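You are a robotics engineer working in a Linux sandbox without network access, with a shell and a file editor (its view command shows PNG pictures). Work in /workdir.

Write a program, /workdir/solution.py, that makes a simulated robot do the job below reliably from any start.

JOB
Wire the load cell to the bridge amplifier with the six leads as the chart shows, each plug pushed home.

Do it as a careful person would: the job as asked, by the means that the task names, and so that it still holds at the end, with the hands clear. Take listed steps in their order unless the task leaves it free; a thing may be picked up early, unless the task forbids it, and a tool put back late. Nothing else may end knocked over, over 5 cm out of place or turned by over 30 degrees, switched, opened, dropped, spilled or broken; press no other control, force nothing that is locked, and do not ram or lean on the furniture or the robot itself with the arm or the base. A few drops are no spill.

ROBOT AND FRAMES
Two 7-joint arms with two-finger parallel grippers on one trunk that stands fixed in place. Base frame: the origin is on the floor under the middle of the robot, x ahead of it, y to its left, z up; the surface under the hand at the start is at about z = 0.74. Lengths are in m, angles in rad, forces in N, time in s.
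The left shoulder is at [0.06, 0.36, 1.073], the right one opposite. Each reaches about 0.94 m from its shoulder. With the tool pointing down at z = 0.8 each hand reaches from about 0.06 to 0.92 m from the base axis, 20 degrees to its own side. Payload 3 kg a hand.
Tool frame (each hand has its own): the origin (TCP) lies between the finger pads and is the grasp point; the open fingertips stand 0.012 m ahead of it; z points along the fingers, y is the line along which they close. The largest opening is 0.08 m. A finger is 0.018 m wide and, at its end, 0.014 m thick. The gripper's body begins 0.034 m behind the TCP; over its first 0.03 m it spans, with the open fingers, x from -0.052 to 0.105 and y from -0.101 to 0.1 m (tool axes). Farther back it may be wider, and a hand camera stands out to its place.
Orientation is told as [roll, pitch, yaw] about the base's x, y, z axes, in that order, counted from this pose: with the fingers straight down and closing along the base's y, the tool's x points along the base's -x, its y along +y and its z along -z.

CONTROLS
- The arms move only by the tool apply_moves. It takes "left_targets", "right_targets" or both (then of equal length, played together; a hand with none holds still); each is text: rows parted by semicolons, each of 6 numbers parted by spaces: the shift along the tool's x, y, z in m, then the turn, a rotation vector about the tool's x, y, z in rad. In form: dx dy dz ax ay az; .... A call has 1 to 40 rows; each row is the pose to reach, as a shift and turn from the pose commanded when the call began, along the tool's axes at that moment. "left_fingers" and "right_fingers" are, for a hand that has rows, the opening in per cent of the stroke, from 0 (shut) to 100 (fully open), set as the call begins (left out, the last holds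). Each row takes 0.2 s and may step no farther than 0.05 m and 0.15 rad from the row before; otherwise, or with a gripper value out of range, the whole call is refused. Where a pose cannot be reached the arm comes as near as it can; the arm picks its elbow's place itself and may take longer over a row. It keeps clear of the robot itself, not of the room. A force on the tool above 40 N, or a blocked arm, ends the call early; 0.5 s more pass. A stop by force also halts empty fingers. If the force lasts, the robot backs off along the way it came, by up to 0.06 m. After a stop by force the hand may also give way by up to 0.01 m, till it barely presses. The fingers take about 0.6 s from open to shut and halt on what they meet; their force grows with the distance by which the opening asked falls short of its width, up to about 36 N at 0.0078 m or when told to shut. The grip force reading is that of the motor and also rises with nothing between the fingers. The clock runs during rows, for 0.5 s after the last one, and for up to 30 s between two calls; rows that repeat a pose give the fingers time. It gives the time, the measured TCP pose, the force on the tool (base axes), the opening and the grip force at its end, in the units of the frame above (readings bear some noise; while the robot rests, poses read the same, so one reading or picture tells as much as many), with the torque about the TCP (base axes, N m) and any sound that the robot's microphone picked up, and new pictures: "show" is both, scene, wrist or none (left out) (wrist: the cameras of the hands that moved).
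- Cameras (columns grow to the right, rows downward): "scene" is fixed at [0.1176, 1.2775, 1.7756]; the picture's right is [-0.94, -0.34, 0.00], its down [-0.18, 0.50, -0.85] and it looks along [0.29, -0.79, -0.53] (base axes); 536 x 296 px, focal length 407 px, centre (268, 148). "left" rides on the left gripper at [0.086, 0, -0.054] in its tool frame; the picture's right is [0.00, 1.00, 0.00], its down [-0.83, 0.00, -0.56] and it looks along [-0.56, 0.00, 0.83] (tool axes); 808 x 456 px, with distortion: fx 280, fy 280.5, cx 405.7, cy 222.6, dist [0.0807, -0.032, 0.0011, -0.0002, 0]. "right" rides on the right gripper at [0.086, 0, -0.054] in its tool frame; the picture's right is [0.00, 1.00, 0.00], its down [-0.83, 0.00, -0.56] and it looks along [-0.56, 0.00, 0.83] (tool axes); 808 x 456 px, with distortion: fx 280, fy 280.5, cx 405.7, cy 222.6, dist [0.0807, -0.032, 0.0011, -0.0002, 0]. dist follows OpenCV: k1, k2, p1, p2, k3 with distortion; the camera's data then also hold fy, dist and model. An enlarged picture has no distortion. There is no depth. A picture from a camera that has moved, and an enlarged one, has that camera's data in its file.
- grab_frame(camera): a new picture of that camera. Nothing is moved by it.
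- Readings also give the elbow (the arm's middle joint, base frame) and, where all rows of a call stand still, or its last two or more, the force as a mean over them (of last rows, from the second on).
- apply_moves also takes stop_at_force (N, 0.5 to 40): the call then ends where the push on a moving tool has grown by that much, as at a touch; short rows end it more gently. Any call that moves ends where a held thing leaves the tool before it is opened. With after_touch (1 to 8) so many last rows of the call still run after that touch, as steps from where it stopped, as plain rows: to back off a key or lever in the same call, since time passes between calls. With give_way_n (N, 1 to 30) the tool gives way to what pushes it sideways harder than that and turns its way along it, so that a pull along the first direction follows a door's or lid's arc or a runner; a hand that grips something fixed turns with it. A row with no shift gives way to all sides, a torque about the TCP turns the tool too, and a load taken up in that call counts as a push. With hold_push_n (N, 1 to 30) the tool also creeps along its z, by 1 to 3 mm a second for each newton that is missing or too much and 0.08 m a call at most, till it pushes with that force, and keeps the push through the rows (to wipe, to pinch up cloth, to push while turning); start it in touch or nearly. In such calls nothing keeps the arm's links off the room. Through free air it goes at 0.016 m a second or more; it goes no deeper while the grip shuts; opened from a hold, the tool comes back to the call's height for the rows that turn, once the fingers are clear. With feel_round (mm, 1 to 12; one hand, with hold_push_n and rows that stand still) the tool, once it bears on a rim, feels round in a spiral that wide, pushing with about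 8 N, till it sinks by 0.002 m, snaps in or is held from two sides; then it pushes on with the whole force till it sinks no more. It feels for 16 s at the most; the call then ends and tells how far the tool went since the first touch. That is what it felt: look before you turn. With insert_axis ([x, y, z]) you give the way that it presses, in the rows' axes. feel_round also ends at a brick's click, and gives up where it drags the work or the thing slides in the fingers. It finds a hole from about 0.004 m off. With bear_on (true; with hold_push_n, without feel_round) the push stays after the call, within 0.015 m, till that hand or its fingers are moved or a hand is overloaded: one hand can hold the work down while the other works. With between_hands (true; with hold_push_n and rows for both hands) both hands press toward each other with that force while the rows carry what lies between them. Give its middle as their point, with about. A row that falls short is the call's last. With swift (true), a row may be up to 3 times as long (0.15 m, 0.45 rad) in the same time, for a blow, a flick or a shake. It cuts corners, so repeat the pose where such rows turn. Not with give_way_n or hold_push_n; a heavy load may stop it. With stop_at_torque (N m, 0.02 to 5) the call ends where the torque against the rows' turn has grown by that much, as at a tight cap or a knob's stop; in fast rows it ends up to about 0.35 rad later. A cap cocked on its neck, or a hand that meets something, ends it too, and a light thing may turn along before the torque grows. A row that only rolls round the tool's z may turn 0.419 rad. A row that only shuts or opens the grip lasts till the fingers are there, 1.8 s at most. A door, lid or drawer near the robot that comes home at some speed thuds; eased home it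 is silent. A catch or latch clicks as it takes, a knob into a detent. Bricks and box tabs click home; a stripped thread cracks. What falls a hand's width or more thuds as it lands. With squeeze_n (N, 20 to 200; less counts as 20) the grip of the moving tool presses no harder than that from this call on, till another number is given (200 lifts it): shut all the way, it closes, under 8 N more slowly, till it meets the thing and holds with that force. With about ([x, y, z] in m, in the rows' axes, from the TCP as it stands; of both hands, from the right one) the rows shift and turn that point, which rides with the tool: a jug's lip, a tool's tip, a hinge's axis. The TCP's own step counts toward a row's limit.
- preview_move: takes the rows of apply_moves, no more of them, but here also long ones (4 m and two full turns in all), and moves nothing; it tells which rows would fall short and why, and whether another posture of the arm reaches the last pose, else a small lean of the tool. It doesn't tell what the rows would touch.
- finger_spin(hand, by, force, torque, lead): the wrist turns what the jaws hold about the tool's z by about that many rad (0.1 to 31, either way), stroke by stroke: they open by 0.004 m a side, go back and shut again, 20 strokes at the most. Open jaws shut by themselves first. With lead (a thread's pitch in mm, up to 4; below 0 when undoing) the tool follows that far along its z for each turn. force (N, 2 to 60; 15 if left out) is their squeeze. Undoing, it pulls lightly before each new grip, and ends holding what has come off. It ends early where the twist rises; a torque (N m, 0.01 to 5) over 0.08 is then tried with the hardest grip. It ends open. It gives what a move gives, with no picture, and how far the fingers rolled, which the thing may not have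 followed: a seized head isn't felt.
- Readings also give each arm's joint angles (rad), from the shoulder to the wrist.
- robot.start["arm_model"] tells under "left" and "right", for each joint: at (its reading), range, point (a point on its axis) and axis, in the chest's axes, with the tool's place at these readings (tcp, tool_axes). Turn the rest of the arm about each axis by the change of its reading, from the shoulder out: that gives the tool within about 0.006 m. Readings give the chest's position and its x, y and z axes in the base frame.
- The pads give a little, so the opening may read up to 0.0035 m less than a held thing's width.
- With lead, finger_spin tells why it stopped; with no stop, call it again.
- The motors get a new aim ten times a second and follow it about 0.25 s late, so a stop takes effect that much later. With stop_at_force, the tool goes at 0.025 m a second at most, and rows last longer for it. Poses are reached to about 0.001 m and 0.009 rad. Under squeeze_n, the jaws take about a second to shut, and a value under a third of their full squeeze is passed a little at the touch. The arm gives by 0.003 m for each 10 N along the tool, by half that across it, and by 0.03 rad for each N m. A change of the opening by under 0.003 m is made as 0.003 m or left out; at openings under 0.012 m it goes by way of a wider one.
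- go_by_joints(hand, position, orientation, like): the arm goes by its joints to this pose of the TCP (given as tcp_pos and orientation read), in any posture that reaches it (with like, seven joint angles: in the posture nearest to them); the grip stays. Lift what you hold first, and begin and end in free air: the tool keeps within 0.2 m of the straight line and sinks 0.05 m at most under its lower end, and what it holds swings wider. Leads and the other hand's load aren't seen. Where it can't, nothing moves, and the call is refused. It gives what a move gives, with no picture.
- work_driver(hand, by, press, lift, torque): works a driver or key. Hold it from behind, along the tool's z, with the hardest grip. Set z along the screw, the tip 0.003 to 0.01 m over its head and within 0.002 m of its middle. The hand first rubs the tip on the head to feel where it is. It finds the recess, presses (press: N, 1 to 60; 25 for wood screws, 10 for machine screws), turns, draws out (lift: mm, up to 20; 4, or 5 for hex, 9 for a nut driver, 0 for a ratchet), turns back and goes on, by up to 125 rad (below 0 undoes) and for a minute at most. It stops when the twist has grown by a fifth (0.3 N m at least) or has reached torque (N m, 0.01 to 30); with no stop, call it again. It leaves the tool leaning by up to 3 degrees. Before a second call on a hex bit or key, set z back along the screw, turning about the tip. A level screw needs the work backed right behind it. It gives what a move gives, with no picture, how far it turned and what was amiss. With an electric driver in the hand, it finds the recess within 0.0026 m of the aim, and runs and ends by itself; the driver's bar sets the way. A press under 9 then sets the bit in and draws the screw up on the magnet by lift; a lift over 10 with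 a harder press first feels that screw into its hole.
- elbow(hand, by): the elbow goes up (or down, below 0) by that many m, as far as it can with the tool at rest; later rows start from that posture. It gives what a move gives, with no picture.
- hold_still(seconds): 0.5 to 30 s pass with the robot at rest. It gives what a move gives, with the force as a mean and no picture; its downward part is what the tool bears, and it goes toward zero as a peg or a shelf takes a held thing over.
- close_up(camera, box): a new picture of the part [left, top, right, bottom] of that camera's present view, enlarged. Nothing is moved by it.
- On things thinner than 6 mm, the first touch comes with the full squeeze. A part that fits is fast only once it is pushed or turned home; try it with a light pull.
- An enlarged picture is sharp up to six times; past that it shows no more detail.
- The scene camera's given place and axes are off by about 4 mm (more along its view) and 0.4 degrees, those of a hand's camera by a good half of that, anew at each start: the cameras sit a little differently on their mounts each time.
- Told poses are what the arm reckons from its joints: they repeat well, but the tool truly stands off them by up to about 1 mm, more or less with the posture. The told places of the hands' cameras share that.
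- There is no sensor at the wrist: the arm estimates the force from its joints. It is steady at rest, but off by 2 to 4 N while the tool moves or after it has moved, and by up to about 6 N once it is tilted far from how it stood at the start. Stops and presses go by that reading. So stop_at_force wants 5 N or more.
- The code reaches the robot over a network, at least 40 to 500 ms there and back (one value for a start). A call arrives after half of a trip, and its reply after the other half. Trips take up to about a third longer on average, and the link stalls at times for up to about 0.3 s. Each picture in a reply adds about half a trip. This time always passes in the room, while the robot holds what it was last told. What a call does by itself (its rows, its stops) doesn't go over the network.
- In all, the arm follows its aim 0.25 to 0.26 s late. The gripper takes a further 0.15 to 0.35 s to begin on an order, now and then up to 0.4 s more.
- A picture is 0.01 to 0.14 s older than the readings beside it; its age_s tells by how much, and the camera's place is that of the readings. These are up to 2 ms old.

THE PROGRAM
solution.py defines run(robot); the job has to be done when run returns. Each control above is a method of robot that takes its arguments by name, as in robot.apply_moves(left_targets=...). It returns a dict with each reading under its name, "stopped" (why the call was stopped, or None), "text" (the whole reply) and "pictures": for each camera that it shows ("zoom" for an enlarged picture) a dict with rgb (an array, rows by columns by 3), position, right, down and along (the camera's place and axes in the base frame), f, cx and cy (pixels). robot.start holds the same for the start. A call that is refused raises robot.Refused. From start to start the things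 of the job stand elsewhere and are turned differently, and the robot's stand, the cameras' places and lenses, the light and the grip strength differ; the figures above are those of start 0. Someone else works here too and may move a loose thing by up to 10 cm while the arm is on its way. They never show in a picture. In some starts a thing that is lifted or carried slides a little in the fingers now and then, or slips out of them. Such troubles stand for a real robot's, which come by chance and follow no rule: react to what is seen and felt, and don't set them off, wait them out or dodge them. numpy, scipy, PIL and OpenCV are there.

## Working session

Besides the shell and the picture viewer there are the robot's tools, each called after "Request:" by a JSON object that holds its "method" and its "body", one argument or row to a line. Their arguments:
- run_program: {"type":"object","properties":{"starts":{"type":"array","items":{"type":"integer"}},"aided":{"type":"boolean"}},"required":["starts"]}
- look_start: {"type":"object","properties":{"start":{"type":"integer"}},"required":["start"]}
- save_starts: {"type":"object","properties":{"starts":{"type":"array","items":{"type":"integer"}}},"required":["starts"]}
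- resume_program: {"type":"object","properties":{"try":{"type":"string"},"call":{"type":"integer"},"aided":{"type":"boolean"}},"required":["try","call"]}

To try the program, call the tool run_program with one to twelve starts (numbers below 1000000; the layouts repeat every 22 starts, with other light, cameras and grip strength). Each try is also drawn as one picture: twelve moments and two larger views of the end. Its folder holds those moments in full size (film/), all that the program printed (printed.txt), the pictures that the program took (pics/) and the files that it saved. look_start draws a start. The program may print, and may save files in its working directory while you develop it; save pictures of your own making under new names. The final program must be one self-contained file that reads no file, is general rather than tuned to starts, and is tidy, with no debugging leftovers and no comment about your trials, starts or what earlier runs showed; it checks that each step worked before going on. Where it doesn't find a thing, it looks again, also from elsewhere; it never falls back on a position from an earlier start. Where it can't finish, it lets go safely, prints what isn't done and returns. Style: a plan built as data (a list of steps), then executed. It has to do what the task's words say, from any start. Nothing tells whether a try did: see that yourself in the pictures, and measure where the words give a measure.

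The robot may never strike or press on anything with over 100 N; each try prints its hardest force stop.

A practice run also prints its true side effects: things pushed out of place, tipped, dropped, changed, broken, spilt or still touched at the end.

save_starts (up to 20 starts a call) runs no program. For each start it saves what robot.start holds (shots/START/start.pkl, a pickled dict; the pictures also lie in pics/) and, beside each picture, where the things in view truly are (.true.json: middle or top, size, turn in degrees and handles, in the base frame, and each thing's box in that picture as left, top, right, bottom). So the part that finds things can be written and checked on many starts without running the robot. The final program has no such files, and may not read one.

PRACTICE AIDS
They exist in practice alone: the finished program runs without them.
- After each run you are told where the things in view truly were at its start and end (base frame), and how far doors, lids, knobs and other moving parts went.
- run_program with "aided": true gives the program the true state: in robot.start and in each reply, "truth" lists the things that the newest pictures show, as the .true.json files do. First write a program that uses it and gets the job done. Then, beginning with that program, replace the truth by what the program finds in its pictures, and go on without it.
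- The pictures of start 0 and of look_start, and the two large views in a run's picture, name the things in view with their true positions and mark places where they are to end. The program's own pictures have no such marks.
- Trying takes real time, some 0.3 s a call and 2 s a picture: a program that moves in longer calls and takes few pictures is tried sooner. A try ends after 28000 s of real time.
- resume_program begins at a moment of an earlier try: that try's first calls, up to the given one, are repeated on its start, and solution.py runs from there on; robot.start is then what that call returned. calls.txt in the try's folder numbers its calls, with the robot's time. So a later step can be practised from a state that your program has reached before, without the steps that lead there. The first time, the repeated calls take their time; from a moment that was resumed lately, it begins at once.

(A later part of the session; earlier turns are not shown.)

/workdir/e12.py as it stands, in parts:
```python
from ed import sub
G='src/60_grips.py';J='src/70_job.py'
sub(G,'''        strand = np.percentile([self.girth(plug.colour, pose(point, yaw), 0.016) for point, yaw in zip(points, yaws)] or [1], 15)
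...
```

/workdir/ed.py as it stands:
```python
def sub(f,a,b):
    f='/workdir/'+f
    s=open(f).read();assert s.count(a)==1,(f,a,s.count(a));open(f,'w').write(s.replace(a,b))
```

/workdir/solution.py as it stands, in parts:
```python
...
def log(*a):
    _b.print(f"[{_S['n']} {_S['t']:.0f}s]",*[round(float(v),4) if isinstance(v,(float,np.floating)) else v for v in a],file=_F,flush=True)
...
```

```bash
cd /workdir && cat src/60_grips*
```

```text
# ---------------------------------------------------------------- where the hand can take hold

TILT = rad(30)              # leans the gripper's body away from the panels
GRIP_BEHIND = 0.009         # from the middle of a plug's body back to the tool's origin
GRIP_HEIGHT = 0.0101        # from a gripped plug's axis up to the tool's origin
TRAVEL = BENCH + 0.14       # height at which a hand clears the instruments
HOIST = BENCH + 0.52        # height at which a lead that is held by one plug hangs free
OVERHANG = 0.05             # how far a cord stands out from the fingers before it hangs down
HOOK = 0.12                 # a lead that lies across a cord this near the held plug is carried along
RIGHTMOST = -0.47           # keeps a low hand away from the oven
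PARKED = {hand: pose([0.52, 0.47 * SIDE[hand], 1.10]) for hand in HANDS}

# Where the tool touches an instrument to lean it (in the instrument's frame), and its yaw and tilt there.
TIPPING_HOLDS = {("cell", 1): ((0.021, 0.012, 0.107), 0.0, rad(45)),
                 ("cell", -1): ((0.0765, 0.007, 0.113), rad(20), rad(33)),
                 ("amplifier", 1): ((-0.015, -0.015, 0.097), 0.0, rad(45))}


def cloud(low, high):
    axes = [np.linspace(a, b, int((b - a) / 0.012) + 2) for a, b in zip(low, high)]
    return np.stack(np.meshgrid(*axes), -1).reshape(-1, 3)


# Fingers, slide rail, body, connector, camera and flange of a hand, in its tool frame.
HAND = np.concatenate([cloud([-0.01, -0.026, -0.034], [0.01, 0.026, 0.0]), cloud([-0.02, -0.1, -0.05], [0.02, 0.1, -0.034]),
                       cloud([-0.03, -0.103, -0.12], [0.03, 0.103, -0.06]), cloud([-0.052, -0.016, -0.08], [-0.03, 0.016, -0.044]),
                       cloud([0.075, -0.016, -0.064], [0.088, 0.016, -0.046]), cloud([0.075, -0.016, -0.08], [0.105, 0.016, -0.064]),
                       cloud([-0.052, -0.03, -0.12], [-0.03, 0.03, -0.09])])


def hand_points(target):
    return target[:3] + HAND @ attitude(*target[3:]).T


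@dataclass
class Grip:
    """A way to take hold of a lead. The plug that is meant lies `tail` along the cord, ahead unless `backward`."""
    hand: str
    pose: np.ndarray
    opening: float
    plug: Plug
    cost: float
    tail: float = 0.0
    backward: bool = False
    skew: float = 0.0


def lowest(tilt):
    """Height of the tool's origin with the fingertips just off the bench."""
    return BENCH + 0.012 * np.cos(tilt) + 0.009 * abs(np.sin(tilt)) + 0.0008


def plug_pose(plug, backward=False, tilt=TILT, skew=0.0):
    place = plug.centre if backward else plug.at(-GRIP_BEHIND)
    return pose([*place[:2], lowest(tilt)], plug.yaw + np.pi * backward + skew, tilt)


def socket_pose(box, index, lie=np.zeros(4)):
    """The tool's pose with its plug home in a socket. `lie` is the plug's shift and pitch against a good grip."""
    axes = attitude(box.yaw, TILT - lie[3]) @ attitude(0, TILT).T
    middle = box.sockets()[index] - BODY / 2 * box.inward
    return pose(middle - axes @ (lie[:3] + [GRIP_BEHIND, 0, -GRIP_HEIGHT]), box.yaw, TILT - lie[3])


def tipping_poses(box, way):
    """Poses in which shut fingers come to an instrument, and lean it backward (1) or forward (-1) on two feet."""
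    touch, yaw, tilt = TIPPING_HOLDS[box.name, way]
    pivot = np.array([BOX_DEPTH / 2 + way * 0.041, 0, 0])
    ahead = np.array([way, 0, 0])
    places = [touch - 0.007 * ahead, touch + 0.003 * ahead,
              pivot + Rotation.from_euler("y", way * rad(12)).apply(touch - pivot) + 0.004 * ahead]
    return [pose(box.world(place), box.yaw + yaw, tilt) for place in places]


def pushing_pose(box, leftward, distance):
    """The pose in which shut fingers, flat on a panel, have pushed one end of the instrument back this far."""
    return pose(box.at(distance - 0.0106, leftward, 0.038), box.yaw - max(distance, 0) / (2 * leftward), rad(41))


def overhung(points, ends):
    """How deep points lie within the V, with a margin, in which a lead falls that hangs between these two ends."""
    half, leftward = np.linalg.norm(ends[0] - ends[1]) / 2, unit(ends[0] - ends[1])
    aside, out = ((points - np.mean(ends, 0)) @ way for way in (leftward, np.cross(UP, leftward)))
    depth = np.sqrt(max((CORD_LENGTH / 2) ** 2 - half ** 2, 0))
    flank = unit([depth, half - 0.03])
    return np.minimum(depth + 0.01 - out, 0.04 - flank[0] * (abs(aside) - half) - flank[1] * out)


def finger_ground(target, inner, opening):
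    """The patches of bench on which the fingers come down and close."""
    ahead, aside = np.meshgrid(np.linspace(-0.010, 0.011, 12), np.linspace(inner, opening / 2 + 0.016, 10))
    aside = np.array([aside, -aside])
    return target[:3] + ahead[..., None] * heading(target[3]) + aside[..., None] * heading(target[3] + np.pi / 2)


class Planner:
    """Chooses grips and free spots from a survey. `anchors` tells where the leads that are plugged in are held."""

    def __init__(self, hands, boxes, survey, bench, anchors, tried):
        self.hands, self.boxes, self.survey, self.bench = hands, boxes, survey, bench
        self.anchors, self.tried = anchors, tried
        self.clutter, self.overlaps = survey.clutter(), list(survey.overlaps())
        self.bodies = wider_than(self.clutter > 0.55, 5)
        self.off_boxes = np.min([box.distance(survey.grid) for box in boxes.values()], 0)
        behind = survey.grid[..., 0] > min(box.middle[0] for box in boxes.values()) + 0.05
        self.off_others = ndimage.distance_transform_edt(bench | ~behind | (self.off_boxes < 0.04)) * survey.step

    def room(self, target):
        """The least gap between a hand at this pose and the things that stand on the bench."""
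        points = hand_points(target)
        inside = points.clip(self.survey.grid[0, 0], self.survey.grid[-2, -2])
        return min(self.survey.sample(self.off_others, inside).min() - 0.008, *(box.distance(points).min() for box in self.boxes.values()))

    def strain(self, hand, target):
        """From 0 for an easy pose of the arm to 1 and more for one that it cannot be trusted to reach."""
        twist = abs(wrap(target[3] - self.hands.bearing(hand, target) + SIDE[hand] * rad(45)))
        slack = self.hands.slack(hand, target)
        wrist = target[:3] - 0.1 * attitude(*target[3:])[:, 2]
        apart = np.linalg.norm((wrist - PARKED[OTHER[hand]][:3])[:2])
        return max((0.09 - slack) / 0.08, (slack - 0.38) / 0.06, (twist - rad(115)) / rad(40),
                   (0.16 - self.hands.wrist_play(hand, target)) / 0.12, (0.30 - apart) / 0.05, 0)

    def litter(self, layer, target, inner, opening):
        """The share of the fingers' ground that is covered; what lies at its outer edge is only nudged aside."""
        covered = self.survey.sample(layer, finger_ground(target, inner, opening)) > 0.35
        return np.average(covered.mean((0, 2)), weights=[1] * 7 + [0.6, 0.3, 0.15])

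    def girth(self, colour, target, opening):
        """How much of a lead's colour lies between the open fingers, as a width."""
        ahead, aside = np.meshgrid(np.linspace(-0.011, 0.011, 8), np.linspace(-1, 1, 21) * (opening / 2 + 0.002))
        between = target[:3] + ahead[..., None] * heading(target[3]) + aside[..., None] * heading(target[3] + np.pi / 2)
        return self.survey.sample(self.survey.shares[colour], between).mean() * np.ptp(aside)

    def crossing(self, plug):
        """The leads that lie across a plug or against it."""
        axis = np.linspace(plug.at(-0.016), plug.at(0.026), 22)[:, None]
        aside = np.array([[1], [-1]]) * heading(plug.yaw + np.pi / 2)
        return [colour for colour, share in self.survey.shares.items()
                if self.survey.sample(share, axis + (0.014 if colour == plug.colour else 0.008) * aside).max() > 0.45]

    def free_run(self, plug):
        """How far from a plug the nearest other lead lies across its cord."""
        places = [place for _, lower, place in self.overlaps if lower == plug.colour and unit(plug.at(0.02) - place) @ heading(plug.yaw) > 0.85]
        return min((np.linalg.norm(place - plug.centre) for place in places), default=CORD_LENGTH)

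    def slipping_out(self, grip):
        """Poses that draw a held plug ahead, as far as there is room, till no lead lies across its cord near it."""
        plug, run = grip.plug, self.free_run(grip.plug)
        ways = np.arange(0, HOOK + 0.07 - run, 0.02) if run < HOOK and not grip.tail else []
        return list(takewhile(lambda target: self.passable(grip.hand, [target]) and self.within_cord(plug.colour, 0.05, [target]),
                              (shifted(grip.pose, 0.012 * UP + way * heading(plug.yaw)) for way in ways)))

    def within_cord(self, colour, tail, poses):
        """Whether a lead that is held `tail` from its loose plug reaches these poses from its other end."""
        return colour not in self.anchors or all(
            np.linalg.norm(target[:3] - self.anchors[colour]) < CORD_LENGTH - 1.15 * tail for target in poses)

    def grips(self, target, opening, plug, cost, **kind):
        room = self.room(target)
        if room < 0.004:
            return []
        cost += 100 * max(0.012 - room, 0) + 4 * (self.litter(self.bodies, target, opening / 2 + 0.002, opening) > 0)
        cost += 1.5 * sum(grip.plug.colour == plug.colour and np.linalg.norm((grip.pose - target)[:2]) < 0.012 for grip in self.tried)
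        return [Grip(hand, self.hands.unwound(hand, target), opening, plug, cost + self.strain(hand, target), **kind)
                for hand in HANDS if self.strain(hand, target) < 1]

    def plug_grips(self, plug, backward=False):
        doubt = 25 * max(0.5 - plug.score, 0) + sum(2.5 if colour in self.anchors else 0.6 for colour in self.crossing(plug))
        grips = []
        for tilt in (0.0, rad(25)) if backward else (TILT,):
            for skew, opening in ((0, 0.018), (rad(20), 0.025), (rad(-20), 0.025)):
                target = plug_pose(plug, backward, tilt, skew)
                cost = 30 * self.litter(self.clutter, target, opening / 2, opening) + backward + 2 * abs(skew)
                grips += self.grips(target, opening, plug, cost + doubt, backward=backward, skew=skew)
        if (run := self.free_run(plug)) < HOOK:
            for grip in grips:
                grip.cost += 0.5 + 1.5 * (run + 0.02 * len(self.slipping_out(grip)[1:]) < HOOK)
        return grips

    def cord_grips(self, plug):
        points, yaws = self.survey.cord(plug.colour)
        shortest, followed = along_cord(plug.centre, points), along_strand(plug, points, yaws)
        tails = np.where(np.isfinite(followed), followed, shortest)
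        doubts = np.isinf(followed) & (shortest > first_fork(points, shortest))
        others, grips = self.survey.clutter(but=plug.colour), []
        traced = [place for place in zip(points, yaws, tails, doubts) if place[2] < CORD_LENGTH]
        strand = np.percentile([self.girth(plug.colour, pose(point, yaw), 0.016) for point, yaw, *_ in traced] or [1], 15)
        for point, yaw, tail, doubt in traced:
            if not (0.04 < tail < 0.33 and self.within_cord(plug.colour, tail, [point + max(tail + 0.04, 0.14) * UP])):
                continue
            nearer = points[np.where(np.linalg.norm(points - point, axis=1) < 0.022, tails, np.inf).argmin()]
            yaw += np.pi * ((nearer - point) @ heading(yaw) < 0)
            for skew, opening in ((0, 0.016), (rad(35), 0.028), (rad(-35), 0.028)):
                for backward in (False, True):
                    target = pose([*point[:2], lowest(rad(10))], yaw + skew + np.pi * backward, rad(10))
                    litter = self.litter(others, target, 0, opening) + self.litter(self.clutter, target, opening / 2, opening)
                    doubled = max(self.girth(plug.colour, target, opening) * np.cos(skew) / strand - 1.3, 0)
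                    cost = 1.5 + 30 * litter + 8 * doubled + 5 * tail + abs(skew) / 2 + 2.5 * doubt
                    grips += self.grips(target, opening, plug, cost, tail=tail, backward=backward)
        return grips

    def any_grips(self, plug):
        return self.plug_grips(plug) + self.plug_grips(plug, backward=True) + self.cord_grips(plug)

    def curl(self, plug, other):
        """To which side of a plug (1 is left) the bend in its cord brings the lead's other plug."""
        points, _ = self.survey.cord(plug.colour)
        halfway = points[abs(along_cord(plug.centre, points) - 0.235) < 0.015]
        bend = halfway.mean(0) if len(halfway) else plug.at(-0.22)
        return 1 if np.cross(plug.centre - bend, other.centre - bend)[2] > 0 else -1

    def pinning(self, plugs):
        """Name of the instrument under which the cord between these two plugs vanishes, or None."""
        points, _ = self.survey.cord(plugs[0].colour)
        traced = np.isfinite([along_cord(plug.centre, points) for plug in plugs])
        gaps = {name: sorted(box.distance(points[leg]).min(initial=1) for leg in traced) for name, box in self.boxes.items()}
        name = min(gaps, key=gaps.get)
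        vanishes = (gaps[name][0] < 0.03 or gaps[name][1] < 0.06) and not traced.all(0).any()
        return name if vanishes and np.linalg.norm(plugs[0].centre - plugs[1].centre) < 0.8 * CORD_LENGTH else None

    def drawing_out(self, grip, other, box):
        """Poses from and to which a pinned lead is drawn till it is stretched, and one from which to put it down."""
        start = shifted(grip.pose, 0.02 * UP)

        def best(origin, places, scores):
            for index in np.argsort(-scores)[:np.isfinite(scores).sum()]:
                end = pose([*places[index, :2], start[2]], *start[3:])
                if end[0] > 0.36 and end[1] < 0.6 and self.passable(grip.hand, np.linspace(origin, end, 9)[2:]):
                    return end
            raise Setback(f"there is no room to draw out the {other.colour} lead")

        ways = np.array([heading(yaw) for yaw in np.arange(0, 2 * np.pi, rad(3))])
        end = best(start, other.centre + (0.42 - grip.tail) * ways, ways @ (heading(other.yaw) - box.inward))
        places = np.concatenate([other.centre + (length - grip.tail) * ways for length in (0.42, 0.38, 0.34, 0.3, 0.26)])
        plugs = places + grip.plug.centre - grip.pose[:3]
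        inland = self.survey.sample(ndimage.distance_transform_edt(self.bench) * self.survey.step, plugs) > 0.07
        scores = self.survey.sample(self.space(other.colour), plugs).clip(0, 0.05) - 0.3 * np.linalg.norm(places - end[:3], axis=1)
        return start, end, best(end, places, np.where(inland, scores, -np.inf))

    def space(self, colour):
        """How far each place of the bench is from anything but this lead."""
        return ndimage.distance_transform_edt(self.bench & (cv2.blur(self.survey.clutter(but=colour), (3, 3)) < 0.25)) * self.survey.step

    def landings(self, colour, side, near, anchor, drapes=()):
        """Bare places where a plug of this lead may be laid, away from the `drapes`, the best first.

        The plug points ahead or to the `side` to which its cord curls. The cord is to reach `anchor` without crossing it.
        """
        space = self.space(colour)
        spots = self.survey.grid[::8, ::8].reshape(-1, 3)
        away = np.linalg.norm(spots - near, axis=1)
        base = (-0.02 * away - 0.01 * (away < 0.03) - (0.14 - self.survey.sample(self.off_boxes, spots)).clip(0)
                - (0.42 - spots[:, 0]).clip(0) - (spots[:, 0] - 0.68).clip(0) - 0.15 * (abs(spots[:, 1]) - 0.2).clip(0))
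        for ends in drapes:
            base -= (overhung(spots, ends) + 0.04).clip(0) + 0.05 * away / len(drapes)
        found = []
        for yaw in side * rad([58, 32, 0]):
            score = base + np.min([self.survey.sample(space, spots + d * heading(yaw)) for d in (-0.015, 0.015)], 0).clip(0, 0.06)
            if anchor is not None:
                run = (anchor - spots + 0.1 * heading(yaw)) * [1, 1, 0]
                length = np.linalg.norm(run, axis=1)
                beside = 0.1 * side * np.cross(run, heading(yaw))[:, 2] / length
                score -= (length - 0.27).clip(0) + 0.5 * (0.06 - beside).clip(0)
            found += [Plug(colour, spots[i], yaw, score[i]) for i in np.argsort(-score)[:150]]
        for plug in found:
            plug.score -= 0.02 * any(self.hands.wrist_play(hand, plug_pose(plug)) < 0.1 for hand in HANDS)
        return sorted(found, key=lambda plug: -plug.score)

    def passable(self, hand, poses):
        return all(self.strain(hand, target) < 1 and (target[2] > TRAVEL or self.room(target) > 0.01) for target in poses)

    def laying_out(self, grip, side, anchor):
        """Poses that let the free plug of a lead, held by its other plug, touch down and tip over on a bare place."""
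        for plug in self.landings(grip.plug.colour, side, grip.plug.centre, anchor):
            over = pose([*(plug.at(0.04) + OVERHANG * heading(0))[:2], HOIST], 0, TILT)
            poses = [over, shifted(over, -0.13 * heading(plug.yaw) - 0.15 * UP)]
            if self.passable(grip.hand, poses):
                log("landing", plug)
                return poses
        raise Setback(f"there is no room to lay out the {grip.plug.colour} lead")

    def laying_down(self, grip, yaw, side, drapes=()):
        """Poses that lay the plug that a grip is meant for on a bare place, for a hand now turned to `yaw`; or None."""
        colour, overhang = grip.plug.colour, min(grip.tail, OVERHANG)
        for plug in self.landings(colour, side, grip.plug.centre, self.anchors.get(colour), drapes):
            for outward in plug.yaw + (rad([90, -90]) if grip.tail > 0.14 else np.zeros(1)):
                place = plug.at(0.03 * (grip.tail > 0.08)) - overhang * heading(outward)
                over = self.hands.unwound(grip.hand, pose([*place[:2], BENCH + grip.tail + 0.04],
                                                          outward + np.pi * grip.backward, grip.pose[4]))
                down = shifted(over, (overhang - grip.tail) * heading(plug.yaw) + (lowest(over[4]) + 0.002 - over[2]) * UP)
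                if (abs(over[3] - yaw) < rad(190) and self.within_cord(colour, grip.tail, [over, down])
                        and self.passable(grip.hand, [over, down])):
                    log("landing", plug)
                    return over, down
        return None
```

```bash
cd /workdir && cat > e13.py <<'EOF'
from ed import sub
f='src/60_grips.py'
sub(f,"self.anchors, self.tried = anchors, tried\n","self.anchors, self.tried, self.laid = anchors, tried, []\n")
sub(f,"""        for ends in drapes:
            base -= (overhung""","""        for place in self.laid:
            base -= (0.1 - np.linalg.norm(spots - place, axis=1)).clip(0)
        for ends in drapes:
            base -= (overhung""")
sub(f,"""                log("landing", plug)
                return poses
""","""                log("landing", plug)
                self.laid.append(plug.centre)
                return poses
""")
EOF
python e13.py && diff src_v11/60_grips.py src/60_grips.py; cp -r src src_v12; python final.py; cat ed.py; sed -n 1,420p solution.py
```

```text
101c101
<         self.anchors, self.tried = anchors, tried
---
>         self.anchors, self.tried, self.laid = anchors, tried, []
186,187c186,188
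<         strand = np.percentile([self.girth(plug.colour, pose(point, yaw), 0.016) for point, yaw in zip(points, yaws)] or [1], 15)
<         for point, yaw, tail, doubt in zip(points, yaws, tails, doubts):
---
>         traced = [place for place in zip(points, yaws, tails, doubts) if place[2] < CORD_LENGTH]
>         strand = np.percentile([self.girth(plug.colour, pose(point, yaw), 0.016) for point, yaw, *_ in traced] or [1], 15)
>         for point, yaw, tail, doubt in traced:
252a254,255
>         for place in self.laid:
>             base -= (0.1 - np.linalg.norm(spots - place, axis=1)).clip(0)
277a281
>                 self.laid.append(plug.centre)
1641 lines; longest 144
def sub(f,a,b):
    f='/workdir/'+f
    s=open(f).read();assert s.count(a)==1,(f,a,s.count(a));open(f,'w').write(s.replace(a,b))
"""Wire the load cell to the bridge amplifier with the six leads of the hook-up chart."""

from dataclasses import dataclass, replace
from itertools import combinations, permutations, takewhile

import cv2
import numpy as np
from scipy import ndimage
from scipy.optimize import least_squares
from scipy.sparse.csgraph import shortest_path
from scipy.spatial.transform import Rotation

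# The hook-up chart (load cell socket, lead, amplifier socket) and the panels' labels from left to right.
CHART = [("1", "red", "EXC+"), ("2", "blue", "SEN+"), ("3", "green", "SIG+"),
         ("4", "white", "SIG-"), ("5", "yellow", "SEN-"), ("6", "black", "EXC-")]
LABELS = {"cell": ["1", "2", "3", "4", "5", "6"],
          "amplifier": ["EXC+", "EXC-", "SEN+", "SEN-", "SIG+", "SIG-"]}
COLOURS = [colour for _, colour, _ in CHART]

# Sizes of the things, in m.
BENCH = 0.74
BOX_WIDTH, BOX_DEPTH = 0.236, 0.10
BOX_HEIGHT = {"cell": 0.083, "amplifier": 0.107}
SOCKET_PITCH, SOCKET_HEIGHT, SOCKET_RADIUS = 0.037, 0.040, 0.0093
PIN, BODY, SLEEVE = 0.013, 0.030, 0.008
PLUG_RADIUS, CORD_LENGTH = 0.006, 0.45

HANDS = ("left", "right")
UP = np.array([0.0, 0.0, 1.0])
FINGERS_DOWN = np.diag([-1.0, 1.0, -1.0])
CAMERA_MOUNT = np.array([0.0857, 0.0, -0.0547])
CAMERA_AXES = np.array([[0.0, 1.0, 0.0], [-0.8268, 0.0, -0.5624], [-0.5624, 0.0, 0.8268]])
STROKE = 0.08
rad = np.radians


def unit(v):
    return np.asarray(v, float) / np.linalg.norm(v)


def heading(yaw):
    return np.array([np.cos(yaw), np.sin(yaw), 0.0])


def wrap(angle):
    return (angle + np.pi) % (2 * np.pi) - np.pi


def attitude(yaw, tilt=0.0, roll=0.0):
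    """Tool axes with the camera trailing the heading `yaw` and the fingers swung ahead by `tilt`."""
    return Rotation.from_euler("yxz", [-tilt, roll, yaw]).as_matrix() @ FINGERS_DOWN


# ---------------------------------------------------------------- pictures

class Picture:
    """A camera picture with the geometry that ties it to the base frame."""

    def __init__(self, data, error=np.zeros(6), tool=np.eye(3)):
        """`error` is the camera's shift and turn on its mount, along the axes `tool`."""
        self.rgb = np.asarray(data["rgb"], np.float32)
        self.axes = Rotation.from_rotvec(tool @ error[3:]).apply([data["right"], data["down"], data["along"]])
        self.position = np.asarray(data["position"], float) + tool @ error[:3]
        self.hidden = np.zeros(self.rgb.shape[:2], np.uint8)
        self.f = np.array([data["f"], data.get("fy") or data["f"]], float)
        self.centre = np.array([data["cx"], data["cy"]], float)
        self.dist = np.zeros(5) if data.get("dist") is None else np.asarray(data["dist"], float)
        self.size = np.array(self.rgb.shape[1::-1])

    def pixels(self, points):
        """Pixel of each point; points that the lens cannot see fall far outside the picture."""
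        local = (np.asarray(points, float) - self.position) @ self.axes.T
        depth = np.maximum(local[..., 2], 1e-4)
        x, y = local[..., 0] / depth, local[..., 1] / depth
        r2 = x * x + y * y
        if self.dist.any():
            k1, k2, p1, p2, k3 = self.dist
            gain = 1 + r2 * (k1 + r2 * (k2 + r2 * k3))
            x, y = (x * gain + 2 * p1 * x * y + p2 * (r2 + 2 * x * x),
                    y * gain + p1 * (r2 + 2 * y * y) + 2 * p2 * x * y)
        return np.where((r2 < 3.0)[..., None], np.stack([x, y], -1) * self.f + self.centre, -1e4)

    def slide(self, points, origin, normal):
        """The points moved along their lines of sight into a plane."""
        sight = np.asarray(points, float) - self.position
        return self.position + sight * ((origin - self.position) @ normal / (sight @ normal))[..., None]

    def shows(self, points, margin=1):
        pixels = self.pixels(points)
        return ((pixels >= margin) & (pixels <= self.size - 1 - margin)).all(-1)

    def sample(self, points, layer=None):
        """Colours (or values of `layer`) at a two-dimensional array of points; 0 outside the picture."""
        return cv2.remap(self.rgb if layer is None else layer, self.pixels(points).astype(np.float32),
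                         None, cv2.INTER_LINEAR)

    def hide(self, corners):
        """Mark what lies behind the convex body with these corners as not seen."""
        blend = np.linspace(0, 1, 9)[:, None, None, None]
        pixels = self.pixels(corners[:, None] * blend + corners[None, :] * (1 - blend)).reshape(-1, 2)
        pixels = pixels[pixels[:, 0] > -9e3]
        if len(pixels) > 2:
            cv2.fillConvexPoly(self.hidden, cv2.convexHull(pixels.round().astype(np.int32)), 1)


def corners(low, high):
    return np.array([[x, y, z] for x in (low[0], high[0]) for y in (low[1], high[1]) for z in (low[2], high[2])])


def tool_pose(data):
    """Place and axes of the tool whose camera took this (not enlarged) picture."""
    axes = np.array([data["right"], data["down"], data["along"]]).T @ CAMERA_AXES
    return np.asarray(data["position"]) - axes @ CAMERA_MOUNT, axes


def mount_error(data, opening):
    """How a hand camera sits on its mount, from where it sees the edges of the finger pads."""
    picture, (place, axes) = Picture(data), tool_pose(data)
    shade = np.log(cv2.GaussianBlur(picture.rgb.mean(-1), (0, 0), 0.7) + 10)
    offsets = np.arange(-21, 21.1, 0.25)
    shifts = np.stack(np.meshgrid(offsets, offsets), -1).reshape(-1, 1, 2)
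    run = np.linspace(0.001, 0.013, 20)[:, None]
    marks, seen = [], []
    for side in (1, -1):
        corner = np.array([0.009, side * (opening / 2 + 0.0093), -0.0056])
        edges = np.r_[corner + run * [0, 0, 1], corner - [0, side * 0.001, 0] - run * [1, 0, 0]]
        finger, pad = (cv2.remap(shade, (picture.pixels(place + (edges + [0, side * d, 0]) @ axes.T) + shifts)
                                 .astype(np.float32), None, cv2.INTER_LINEAR) for d in (0.0007, -0.0007))
        score = np.sqrt((finger - pad).reshape(len(shifts), 2, -1).mean(-1).clip(0).prod(-1))
        marks.append(place + axes @ corner)
        seen.append(picture.pixels(marks[-1]) + np.average(shifts[:, 0], 0, (score - 0.85 * score.max()).clip(1e-12)))

    def residuals(error):
        return np.r_[(Picture(data, error, axes).pixels(marks) - seen).ravel() / 0.25, error[:3] / 0.002, error[3:] / 0.004]

    return least_squares(residuals, np.zeros(6), x_scale=0.001).x


def peaks(score, least, spacing):
    """Row and column of the local maxima over `least`, the highest first; flat tops are thinned out."""
    top = cv2.dilate(score, np.ones((spacing, spacing), np.uint8))
    found = np.argwhere((score >= top) & (score > least))
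    found = found[np.unique(found // (spacing // 4), axis=0, return_index=True)[1]]
    return found[np.argsort(-score[found[:, 0], found[:, 1]])]


# ---------------------------------------------------------------- the two instruments

SOCKET_OFFSETS = (2.5 - np.arange(6)) * SOCKET_PITCH


@dataclass
class Box:
    """An instrument, placed by the middle of its socket row; `yaw` is the heading into its panel.

    `rings` counts the sockets by which it was placed, and `filled` holds those in which a plug may stand.
    """
    name: str
    middle: np.ndarray
    yaw: float
    slope: float = 0.0
    rings: int = 0
    filled: frozenset = frozenset()

    @property
    def inward(self):
        return heading(self.yaw)

    @property
    def leftward(self):
        return heading(self.yaw + np.pi / 2)

    def at(self, inward, leftward, height):
        """A point given from the foot of the panel's middle."""
        foot = np.array([self.middle[0], self.middle[1], BENCH])
        return foot + inward * self.inward + leftward * self.leftward + height * UP

    def world(self, points):
        return self.at(0, 0, 0) + np.asarray(points) @ np.array([self.inward, self.leftward, UP])

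    def local(self, points):
        return (np.asarray(points) - self.at(0, 0, 0)) @ np.array([self.inward, self.leftward, UP]).T

    def sockets(self):
        return self.middle + SOCKET_OFFSETS[:, None] * (self.leftward + self.slope * UP)

    def blocks(self):
        """Low and high corners, in the box's frame, of the blocks that it is made of."""
        case = ([0, -BOX_WIDTH / 2, 0], [BOX_DEPTH, BOX_WIDTH / 2, BOX_HEIGHT[self.name]])
        plugs = [np.array([[-BODY - SLEEVE, -0.007, -0.007], [0, 0.007, 0.006]]) + [0, SOCKET_OFFSETS[index], SOCKET_HEIGHT]
                 for index in self.filled]
        if self.name == "cell":
            return np.array([case, ([0.037, -0.06, 0], [0.063, 0.09, 0.12]), ([0.02, -0.075, 0], [0.08, -0.013, 0.122]), *plugs])
        return np.array([case, ([-0.013, -0.104, 0.074], [0, -0.082, 0.098]), *plugs])

    def distance(self, points):
        local = self.local(points)
        return np.min([np.linalg.norm(np.maximum(low - local, local - high).clip(0), axis=-1) for low, high in self.blocks()], 0)


def socket_template(name, step):
    offsets = np.arange(-0.012, 0.01201, step)
    radius = np.hypot(*np.meshgrid(offsets, offsets))
    disc, panel = (1.0, 0.25) if name == "cell" else (0.5, 1.0)
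    shade = np.select([radius < 0.0023, radius < SOCKET_RADIUS - 0.0008, radius < SOCKET_RADIUS], [0.2, disc, 0.15], panel)
    return cv2.GaussianBlur(shade.astype(np.float32), (0, 0), 1.0)


def find_box(picture, name):
    """Search a picture for a whole row of six sockets of this instrument."""
    step, level = 0.001, np.array([0, 0, BENCH + SOCKET_HEIGHT])
    template = socket_template(name, step)
    ys, zs = np.arange(-0.6, 0.6, step), level[2] + np.arange(-0.024, 0.0241, step)
    spots = []
    for x in np.arange(0.60, 0.98, 0.015):
        grid = np.stack(np.broadcast_arrays(x, ys[None, :], zs[:, None]), -1)
        strip = picture.sample(grid)
        score = cv2.matchTemplate(strip[..., :2].mean(-1), template, cv2.TM_CCOEFF_NORMED)
        for row, column in peaks(score, 0.55, 15):
            patch = strip[row:row + len(template), column:column + len(template)]
            panel = np.median(patch[:, [0, -1]].reshape(-1, 3), axis=0)
            if patch.sum(-1).min() > 0 and (panel[2] > 1.4 * panel[0]) == (name == "cell"):
                spot = grid[row + len(template) // 2, column + len(template) // 2]
                spots.append([*picture.slide(spot, level, UP), score[row, column]])
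    if len(spots) < 6:
        return None
    spots = np.array(spots)
    apart = np.linalg.norm(spots[:, None, :3] - spots[None, :, :3], axis=-1)
    spots = spots[~((apart < 0.012) & (spots[None, :, 3] > spots[:, None, 3])).any(1)]
    best, best_score = None, 3.0
    for first in spots[:, :3]:
        for last in spots[:, :3]:
            span = first - last
            if abs(np.linalg.norm(span) / (5 * SOCKET_PITCH) - 1) > 0.09 or span[1] < 1.5 * abs(span[0]):
                continue
            miss = np.linalg.norm(np.linspace(first, last, 6)[:, None] - spots[None, :, :3], axis=-1)
            score = np.where(miss < 0.004, spots[:, 3], 0).max(1).sum()
            if score > best_score:
                scale = 5 * SOCKET_PITCH / np.linalg.norm(span)
                middle = picture.position + ((first + last) / 2 - picture.position) * scale
                best, best_score = Box(name, middle, np.arctan2(-span[0], span[1])), score
    return best


def vacant(picture, box, index):
    """Whether the picture plainly shows this socket with no plug in it."""
    socket, offsets = box.sockets()[index], np.arange(-9, 10) * 0.001
    patch = picture.sample(socket + offsets[None, :, None] * box.leftward + offsets[:, None, None] * UP)
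    likeness = cv2.matchTemplate(patch[..., :2].mean(-1), socket_template(box.name, 0.001)[5:-5, 5:-5], cv2.TM_CCOEFF_NORMED).max()
    hidden = unit(picture.slide(socket - BODY * box.inward, socket, box.inward) - socket)
    beside = np.cross(hidden, box.inward)
    panel = picture.sample(socket + np.array([[0.011 * hidden, 0.013 * hidden], [0.0125 * beside, -0.0125 * beside]]))
    return likeness - np.ptp(np.log(panel.mean(1) + 8), axis=0).max() > 0.42


def find_ring(picture, box, guess, reach):
    """Middle of the socket ring near `guess` on the panel, or None; a plug may hide a part of it."""
    step = 0.00025
    offsets = np.arange(-reach - 0.012, reach + 0.012, step)
    grid = guess + offsets[None, :, None] * box.leftward + offsets[:, None, None] * UP
    if not picture.shows(guess + 0.011 * np.array([box.leftward, -box.leftward, UP, -UP])).all():
        return None
    colour = np.log(cv2.GaussianBlur(picture.sample(grid), (0, 0), 1.2) + 8)
    panel = colour[..., 2] - colour[..., 0] if box.name == "cell" else colour.mean(-1)
    slope = np.stack(np.gradient(panel)[::-1], -1)
    slope /= np.linalg.norm(slope, axis=-1, keepdims=True) + 0.02
    span = np.arange(-44, 45) * step
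    outward = np.stack(np.meshgrid(span, span), -1)
    radius = np.linalg.norm(outward, axis=-1, keepdims=True) + 1e-9
    weight = np.exp(-0.5 * ((radius - SOCKET_RADIUS) / 0.0003) ** 2)
    score = cv2.matchTemplate(slope.astype(np.float32), (outward / radius * weight / weight.sum()).astype(np.float32),
                              cv2.TM_CCORR)
    if score.max() < 0.3:
        return None
    row, column = ndimage.center_of_mass(np.maximum(score - 0.85 * score.max(), 0))
    return guess + (offsets[44] + column * step) * box.leftward + (offsets[44] + row * step) * UP


def fit_box(box, picture, reach=0.006):
    """The box's place fitted to the socket rings that the picture shows near it, or None."""
    rings = {index: ring for index, socket in enumerate(box.sockets()) if (ring := find_ring(picture, box, socket, reach)) is not None}
    if len(rings) < 3:
        return None

    def misses(x):
        sockets = Box(box.name, x[:3], x[3], x[4]).sockets()
        return np.array([np.cross(unit(ring - picture.position), sockets[index] - picture.position) for index, ring in rings.items()])

    def residuals(x):
        return np.r_[misses(x).ravel() / 0.0002, (x[2] - BENCH - SOCKET_HEIGHT) / 0.001, x[4] / 0.003]

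    x = least_squares(residuals, np.r_[box.middle, box.yaw, box.slope], loss="soft_l1", x_scale=0.001).x
    fitting = int((np.linalg.norm(misses(x), axis=1) < 0.001).sum())
    return Box(box.name, x[:3], x[3], x[4], fitting) if fitting >= 3 else None


# ---------------------------------------------------------------- leads on the bench

# Brightness, red over green and blue over green of each lead, as logarithms of its ratio to the mat.
TINTS = {"red": (-0.45, 1.1, 0.0), "blue": (-0.5, -0.3, 0.58), "green": (-0.45, -0.6, -0.43),
         "white": (0.45, 0.13, 0.06), "yellow": (-0.2, 0.3, -1.05), "black": (-1.0, 0.11, 0.05)}


@dataclass
class Plug:
    """A plug lying on the bench: the middle of its body and the heading of its pin."""
    colour: str
    centre: np.ndarray
    yaw: float
    score: float

    def at(self, ahead):
        return self.centre + ahead * heading(self.yaw)


def distinct(plugs):
    """The plugs from the plainest on, without those that were found twice."""
    kept = []
    for plug in sorted(plugs, key=lambda plug: -plug.score):
        if all(min(np.linalg.norm(plug.centre - other.at(d)) for d in (-0.02, -0.01, 0, 0.01)) > 0.009 for other in kept):
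            kept.append(plug)
    return kept


def colour_shares(rgb, mat):
    """For each lead, how much of its colour (0 to 1) the pixels have."""
    ratio = np.log(rgb + 4) - np.log(mat + 4)
    weight = np.array([0.5, 1.0, 1.0], np.float32)
    tint = np.stack([ratio.mean(-1), ratio[..., 0] - ratio[..., 1], ratio[..., 2] - ratio[..., 1]], -1) * weight
    known = np.array(list(TINTS.values()), np.float32) * weight
    length = np.linalg.norm(known, axis=1)
    along = tint @ (known.T / length)
    across = np.sqrt(((tint ** 2).sum(-1, keepdims=True) - along ** 2).clip(0))
    share = np.where((along == along.max(-1, keepdims=True)) & (across < 0.7 * along + 0.05), along / length, 0)
    shares = dict(zip(TINTS, np.moveaxis(share, -1, 0)))
    shares["black"] = (shares["black"] - 0.25) / 0.65
    return {colour: np.ascontiguousarray(share.clip(0, 1), np.float32) for colour, share in shares.items()}


def wider_than(mask, cells):
    disc = cv2.getStructuringElement(cv2.MORPH_ELLIPSE, (cells, cells))
    return cv2.morphologyEx(mask.astype(np.uint8), cv2.MORPH_OPEN, disc) > 0


class Plan:
    """A picture redrawn as a plan of a part of the bench, split into the colours of the leads."""

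    def __init__(self, picture, centre, reach, step):
        self.eye, self.step = picture.position, step
        self.origin = np.asarray(centre[:2]) - reach
        counts = np.round(np.broadcast_to(2 * np.asarray(reach) / step, 2)).astype(int)
        x, y = (self.origin[i] + step * np.arange(counts[i]) for i in (0, 1))
        self.grid = np.stack(np.broadcast_arrays(x[:, None], y[None, :], BENCH + PLUG_RADIUS), -1)
        self.rgb = picture.sample(self.grid)
        self.seen = picture.sample(self.grid, (1 - picture.hidden).astype(np.float32)) > 0.99
        self.slant = np.linalg.norm(self.grid[..., :2] - self.eye[:2], axis=-1) / (self.eye[2] - BENCH)
        self.seen &= self.slant < 1.6
        mat, bulky = self.background()
        self.seen &= ~bulky
        self.shares = {colour: share * self.seen for colour, share in colour_shares(self.rgb, mat).items()}

    def background(self):
        """The colour that the bare mat has all over the plan, and where things bulkier than a lead cover it."""
        stride = max(1, round(0.003 / self.step))
        size = self.rgb.shape[1::-1]
        coarse = cv2.resize(self.rgb, None, fx=1 / stride, fy=1 / stride, interpolation=cv2.INTER_AREA)
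        seen, outward = (cv2.resize(layer.astype(np.float32), coarse.shape[1::-1], interpolation=cv2.INTER_AREA)
                         for layer in (self.seen, np.hypot(self.grid[..., 0] - 0.55, self.grid[..., 1])))
        seen = seen > 0.99
        central = seen & (outward < outward[seen].min(initial=1) + 0.3)
        ratio = np.log(coarse + 4) - np.log(np.median(coarse[central], axis=0) + 4 if central.any() else 1)
        bare = seen & (np.ptp(ratio, axis=-1) < 0.09) & (abs(ratio.mean(-1)) < 0.7)
        nearest = ndimage.distance_transform_edt(~bare, return_distances=False, return_indices=True)
        smooth = cv2.medianBlur(coarse[tuple(nearest)].astype(np.uint8), 15).astype(np.float32)
        bulky = ndimage.binary_propagation(wider_than(~bare, 13), mask=wider_than(~bare, 7))
        return cv2.resize(smooth, size), cv2.resize(bulky.astype(np.uint8), size) > 0

    def sample(self, layer, points):
        cells = (np.asarray(points)[..., :2] - self.origin) / self.step
        return ndimage.map_coordinates(layer, np.moveaxis(cells, -1, 0), order=1, output=np.float32)

    def outline_score(self, colour, poses):
        """How well the outline of a plug's body fits the colour at each pose (x, y, yaw)."""
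        poses = np.atleast_2d(poses)
        ahead = np.stack([np.cos(poses[:, 2]), np.sin(poses[:, 2])], -1)[:, None]
        aside = ahead[..., ::-1] * [-1, 1]
        lean = (poses[:, None, :2] - self.eye[:2]) / (self.eye[2] - BENCH - PLUG_RADIUS)
        lean_ahead, lean_aside = ((lean * axis).sum(-1, keepdims=True) for axis in (ahead, aside))
        stretch = np.hypot(1, lean_aside)
        flank = PLUG_RADIUS * (stretch * aside + lean_ahead * lean_aside / stretch * ahead)
        run = np.linspace(-0.4, 0.4, 9)[:, None] * BODY * ahead
        arc = np.linspace(-0.8, 0.8, 4)[:, None]
        cap = BODY / 2 * ahead + PLUG_RADIUS * (np.sin(arc) * aside + np.cos(arc) * np.sign(lean_ahead) * lean)
        edge = np.concatenate([run + flank, run - flank, cap, -cap[:, [0, 3, 0, 3]]], 1) + poses[:, None, :2]
        out = np.concatenate([np.repeat(way, n, 1) for way, n in ((aside, 9), (-aside, 9), (ahead, 4), (-ahead, 4))], 1)
        gaps = np.array([0.6, 1.3])[:, None, None, None] * (0.001 + self.step)
        inside, outside, beyond = (self.sample(self.shares[colour], edge + way * out).mean(0)
                                   for way in (-gaps, gaps, gaps + 2.5 * PLUG_RADIUS))
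        sides, past_twin = ((inside - other)[:, :18].reshape(-1, 2, 9).mean(2) for other in (outside, beyond))
        ends = (inside - outside)[:, 18:].mean(1)
        sleeve = self.sample(self.shares[colour], poses[:, :2] - (BODY / 2 + SLEEVE) * ahead[:, 0])
        paired = 0.8 * np.min([*past_twin.T, sides.max(1), ends, sleeve], 0)      # the other plug may lie alongside
        return 0.525 * np.maximum(sides.min(1), paired) + 0.175 * sides.max(1) + 0.3 * ends

    def best_outline(self, colour, poses):
        nudges = np.stack(np.meshgrid(*[[-1, 0, 1]] * 3), -1).reshape(-1, 3) * [0.001, 0.001, 0.06]
        for scale in (1, 1, 0.5, 0.5, 0.25, 0.25, 0.12):
            scores = self.outline_score(colour, poses)
            x, y, yaw = poses[scores.argmax()]
            poses = np.array([x, y, yaw]) + scale * nudges
        return Plug(colour, np.array([x, y, BENCH + PLUG_RADIUS]) + 0.0005 * heading(yaw), wrap(yaw), scores.max())

    def tail(self, colour, centre, yaw):
        """How plainly a sleeve and a cord leave the body towards `yaw`."""
        run = np.linspace(0.004, 0.034, 16)[:, None, None]
        bend = np.linspace(-12, 12, 25)[:, None] * run ** 2
        points = centre + (BODY / 2 + run) * heading(yaw) + bend * heading(yaw + np.pi / 2)
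        return (self.sample(self.shares[colour], points).sum(0) / self.sample(self.seen, points).sum(0).clip(7)).max()

    def plugs(self, colour):
```

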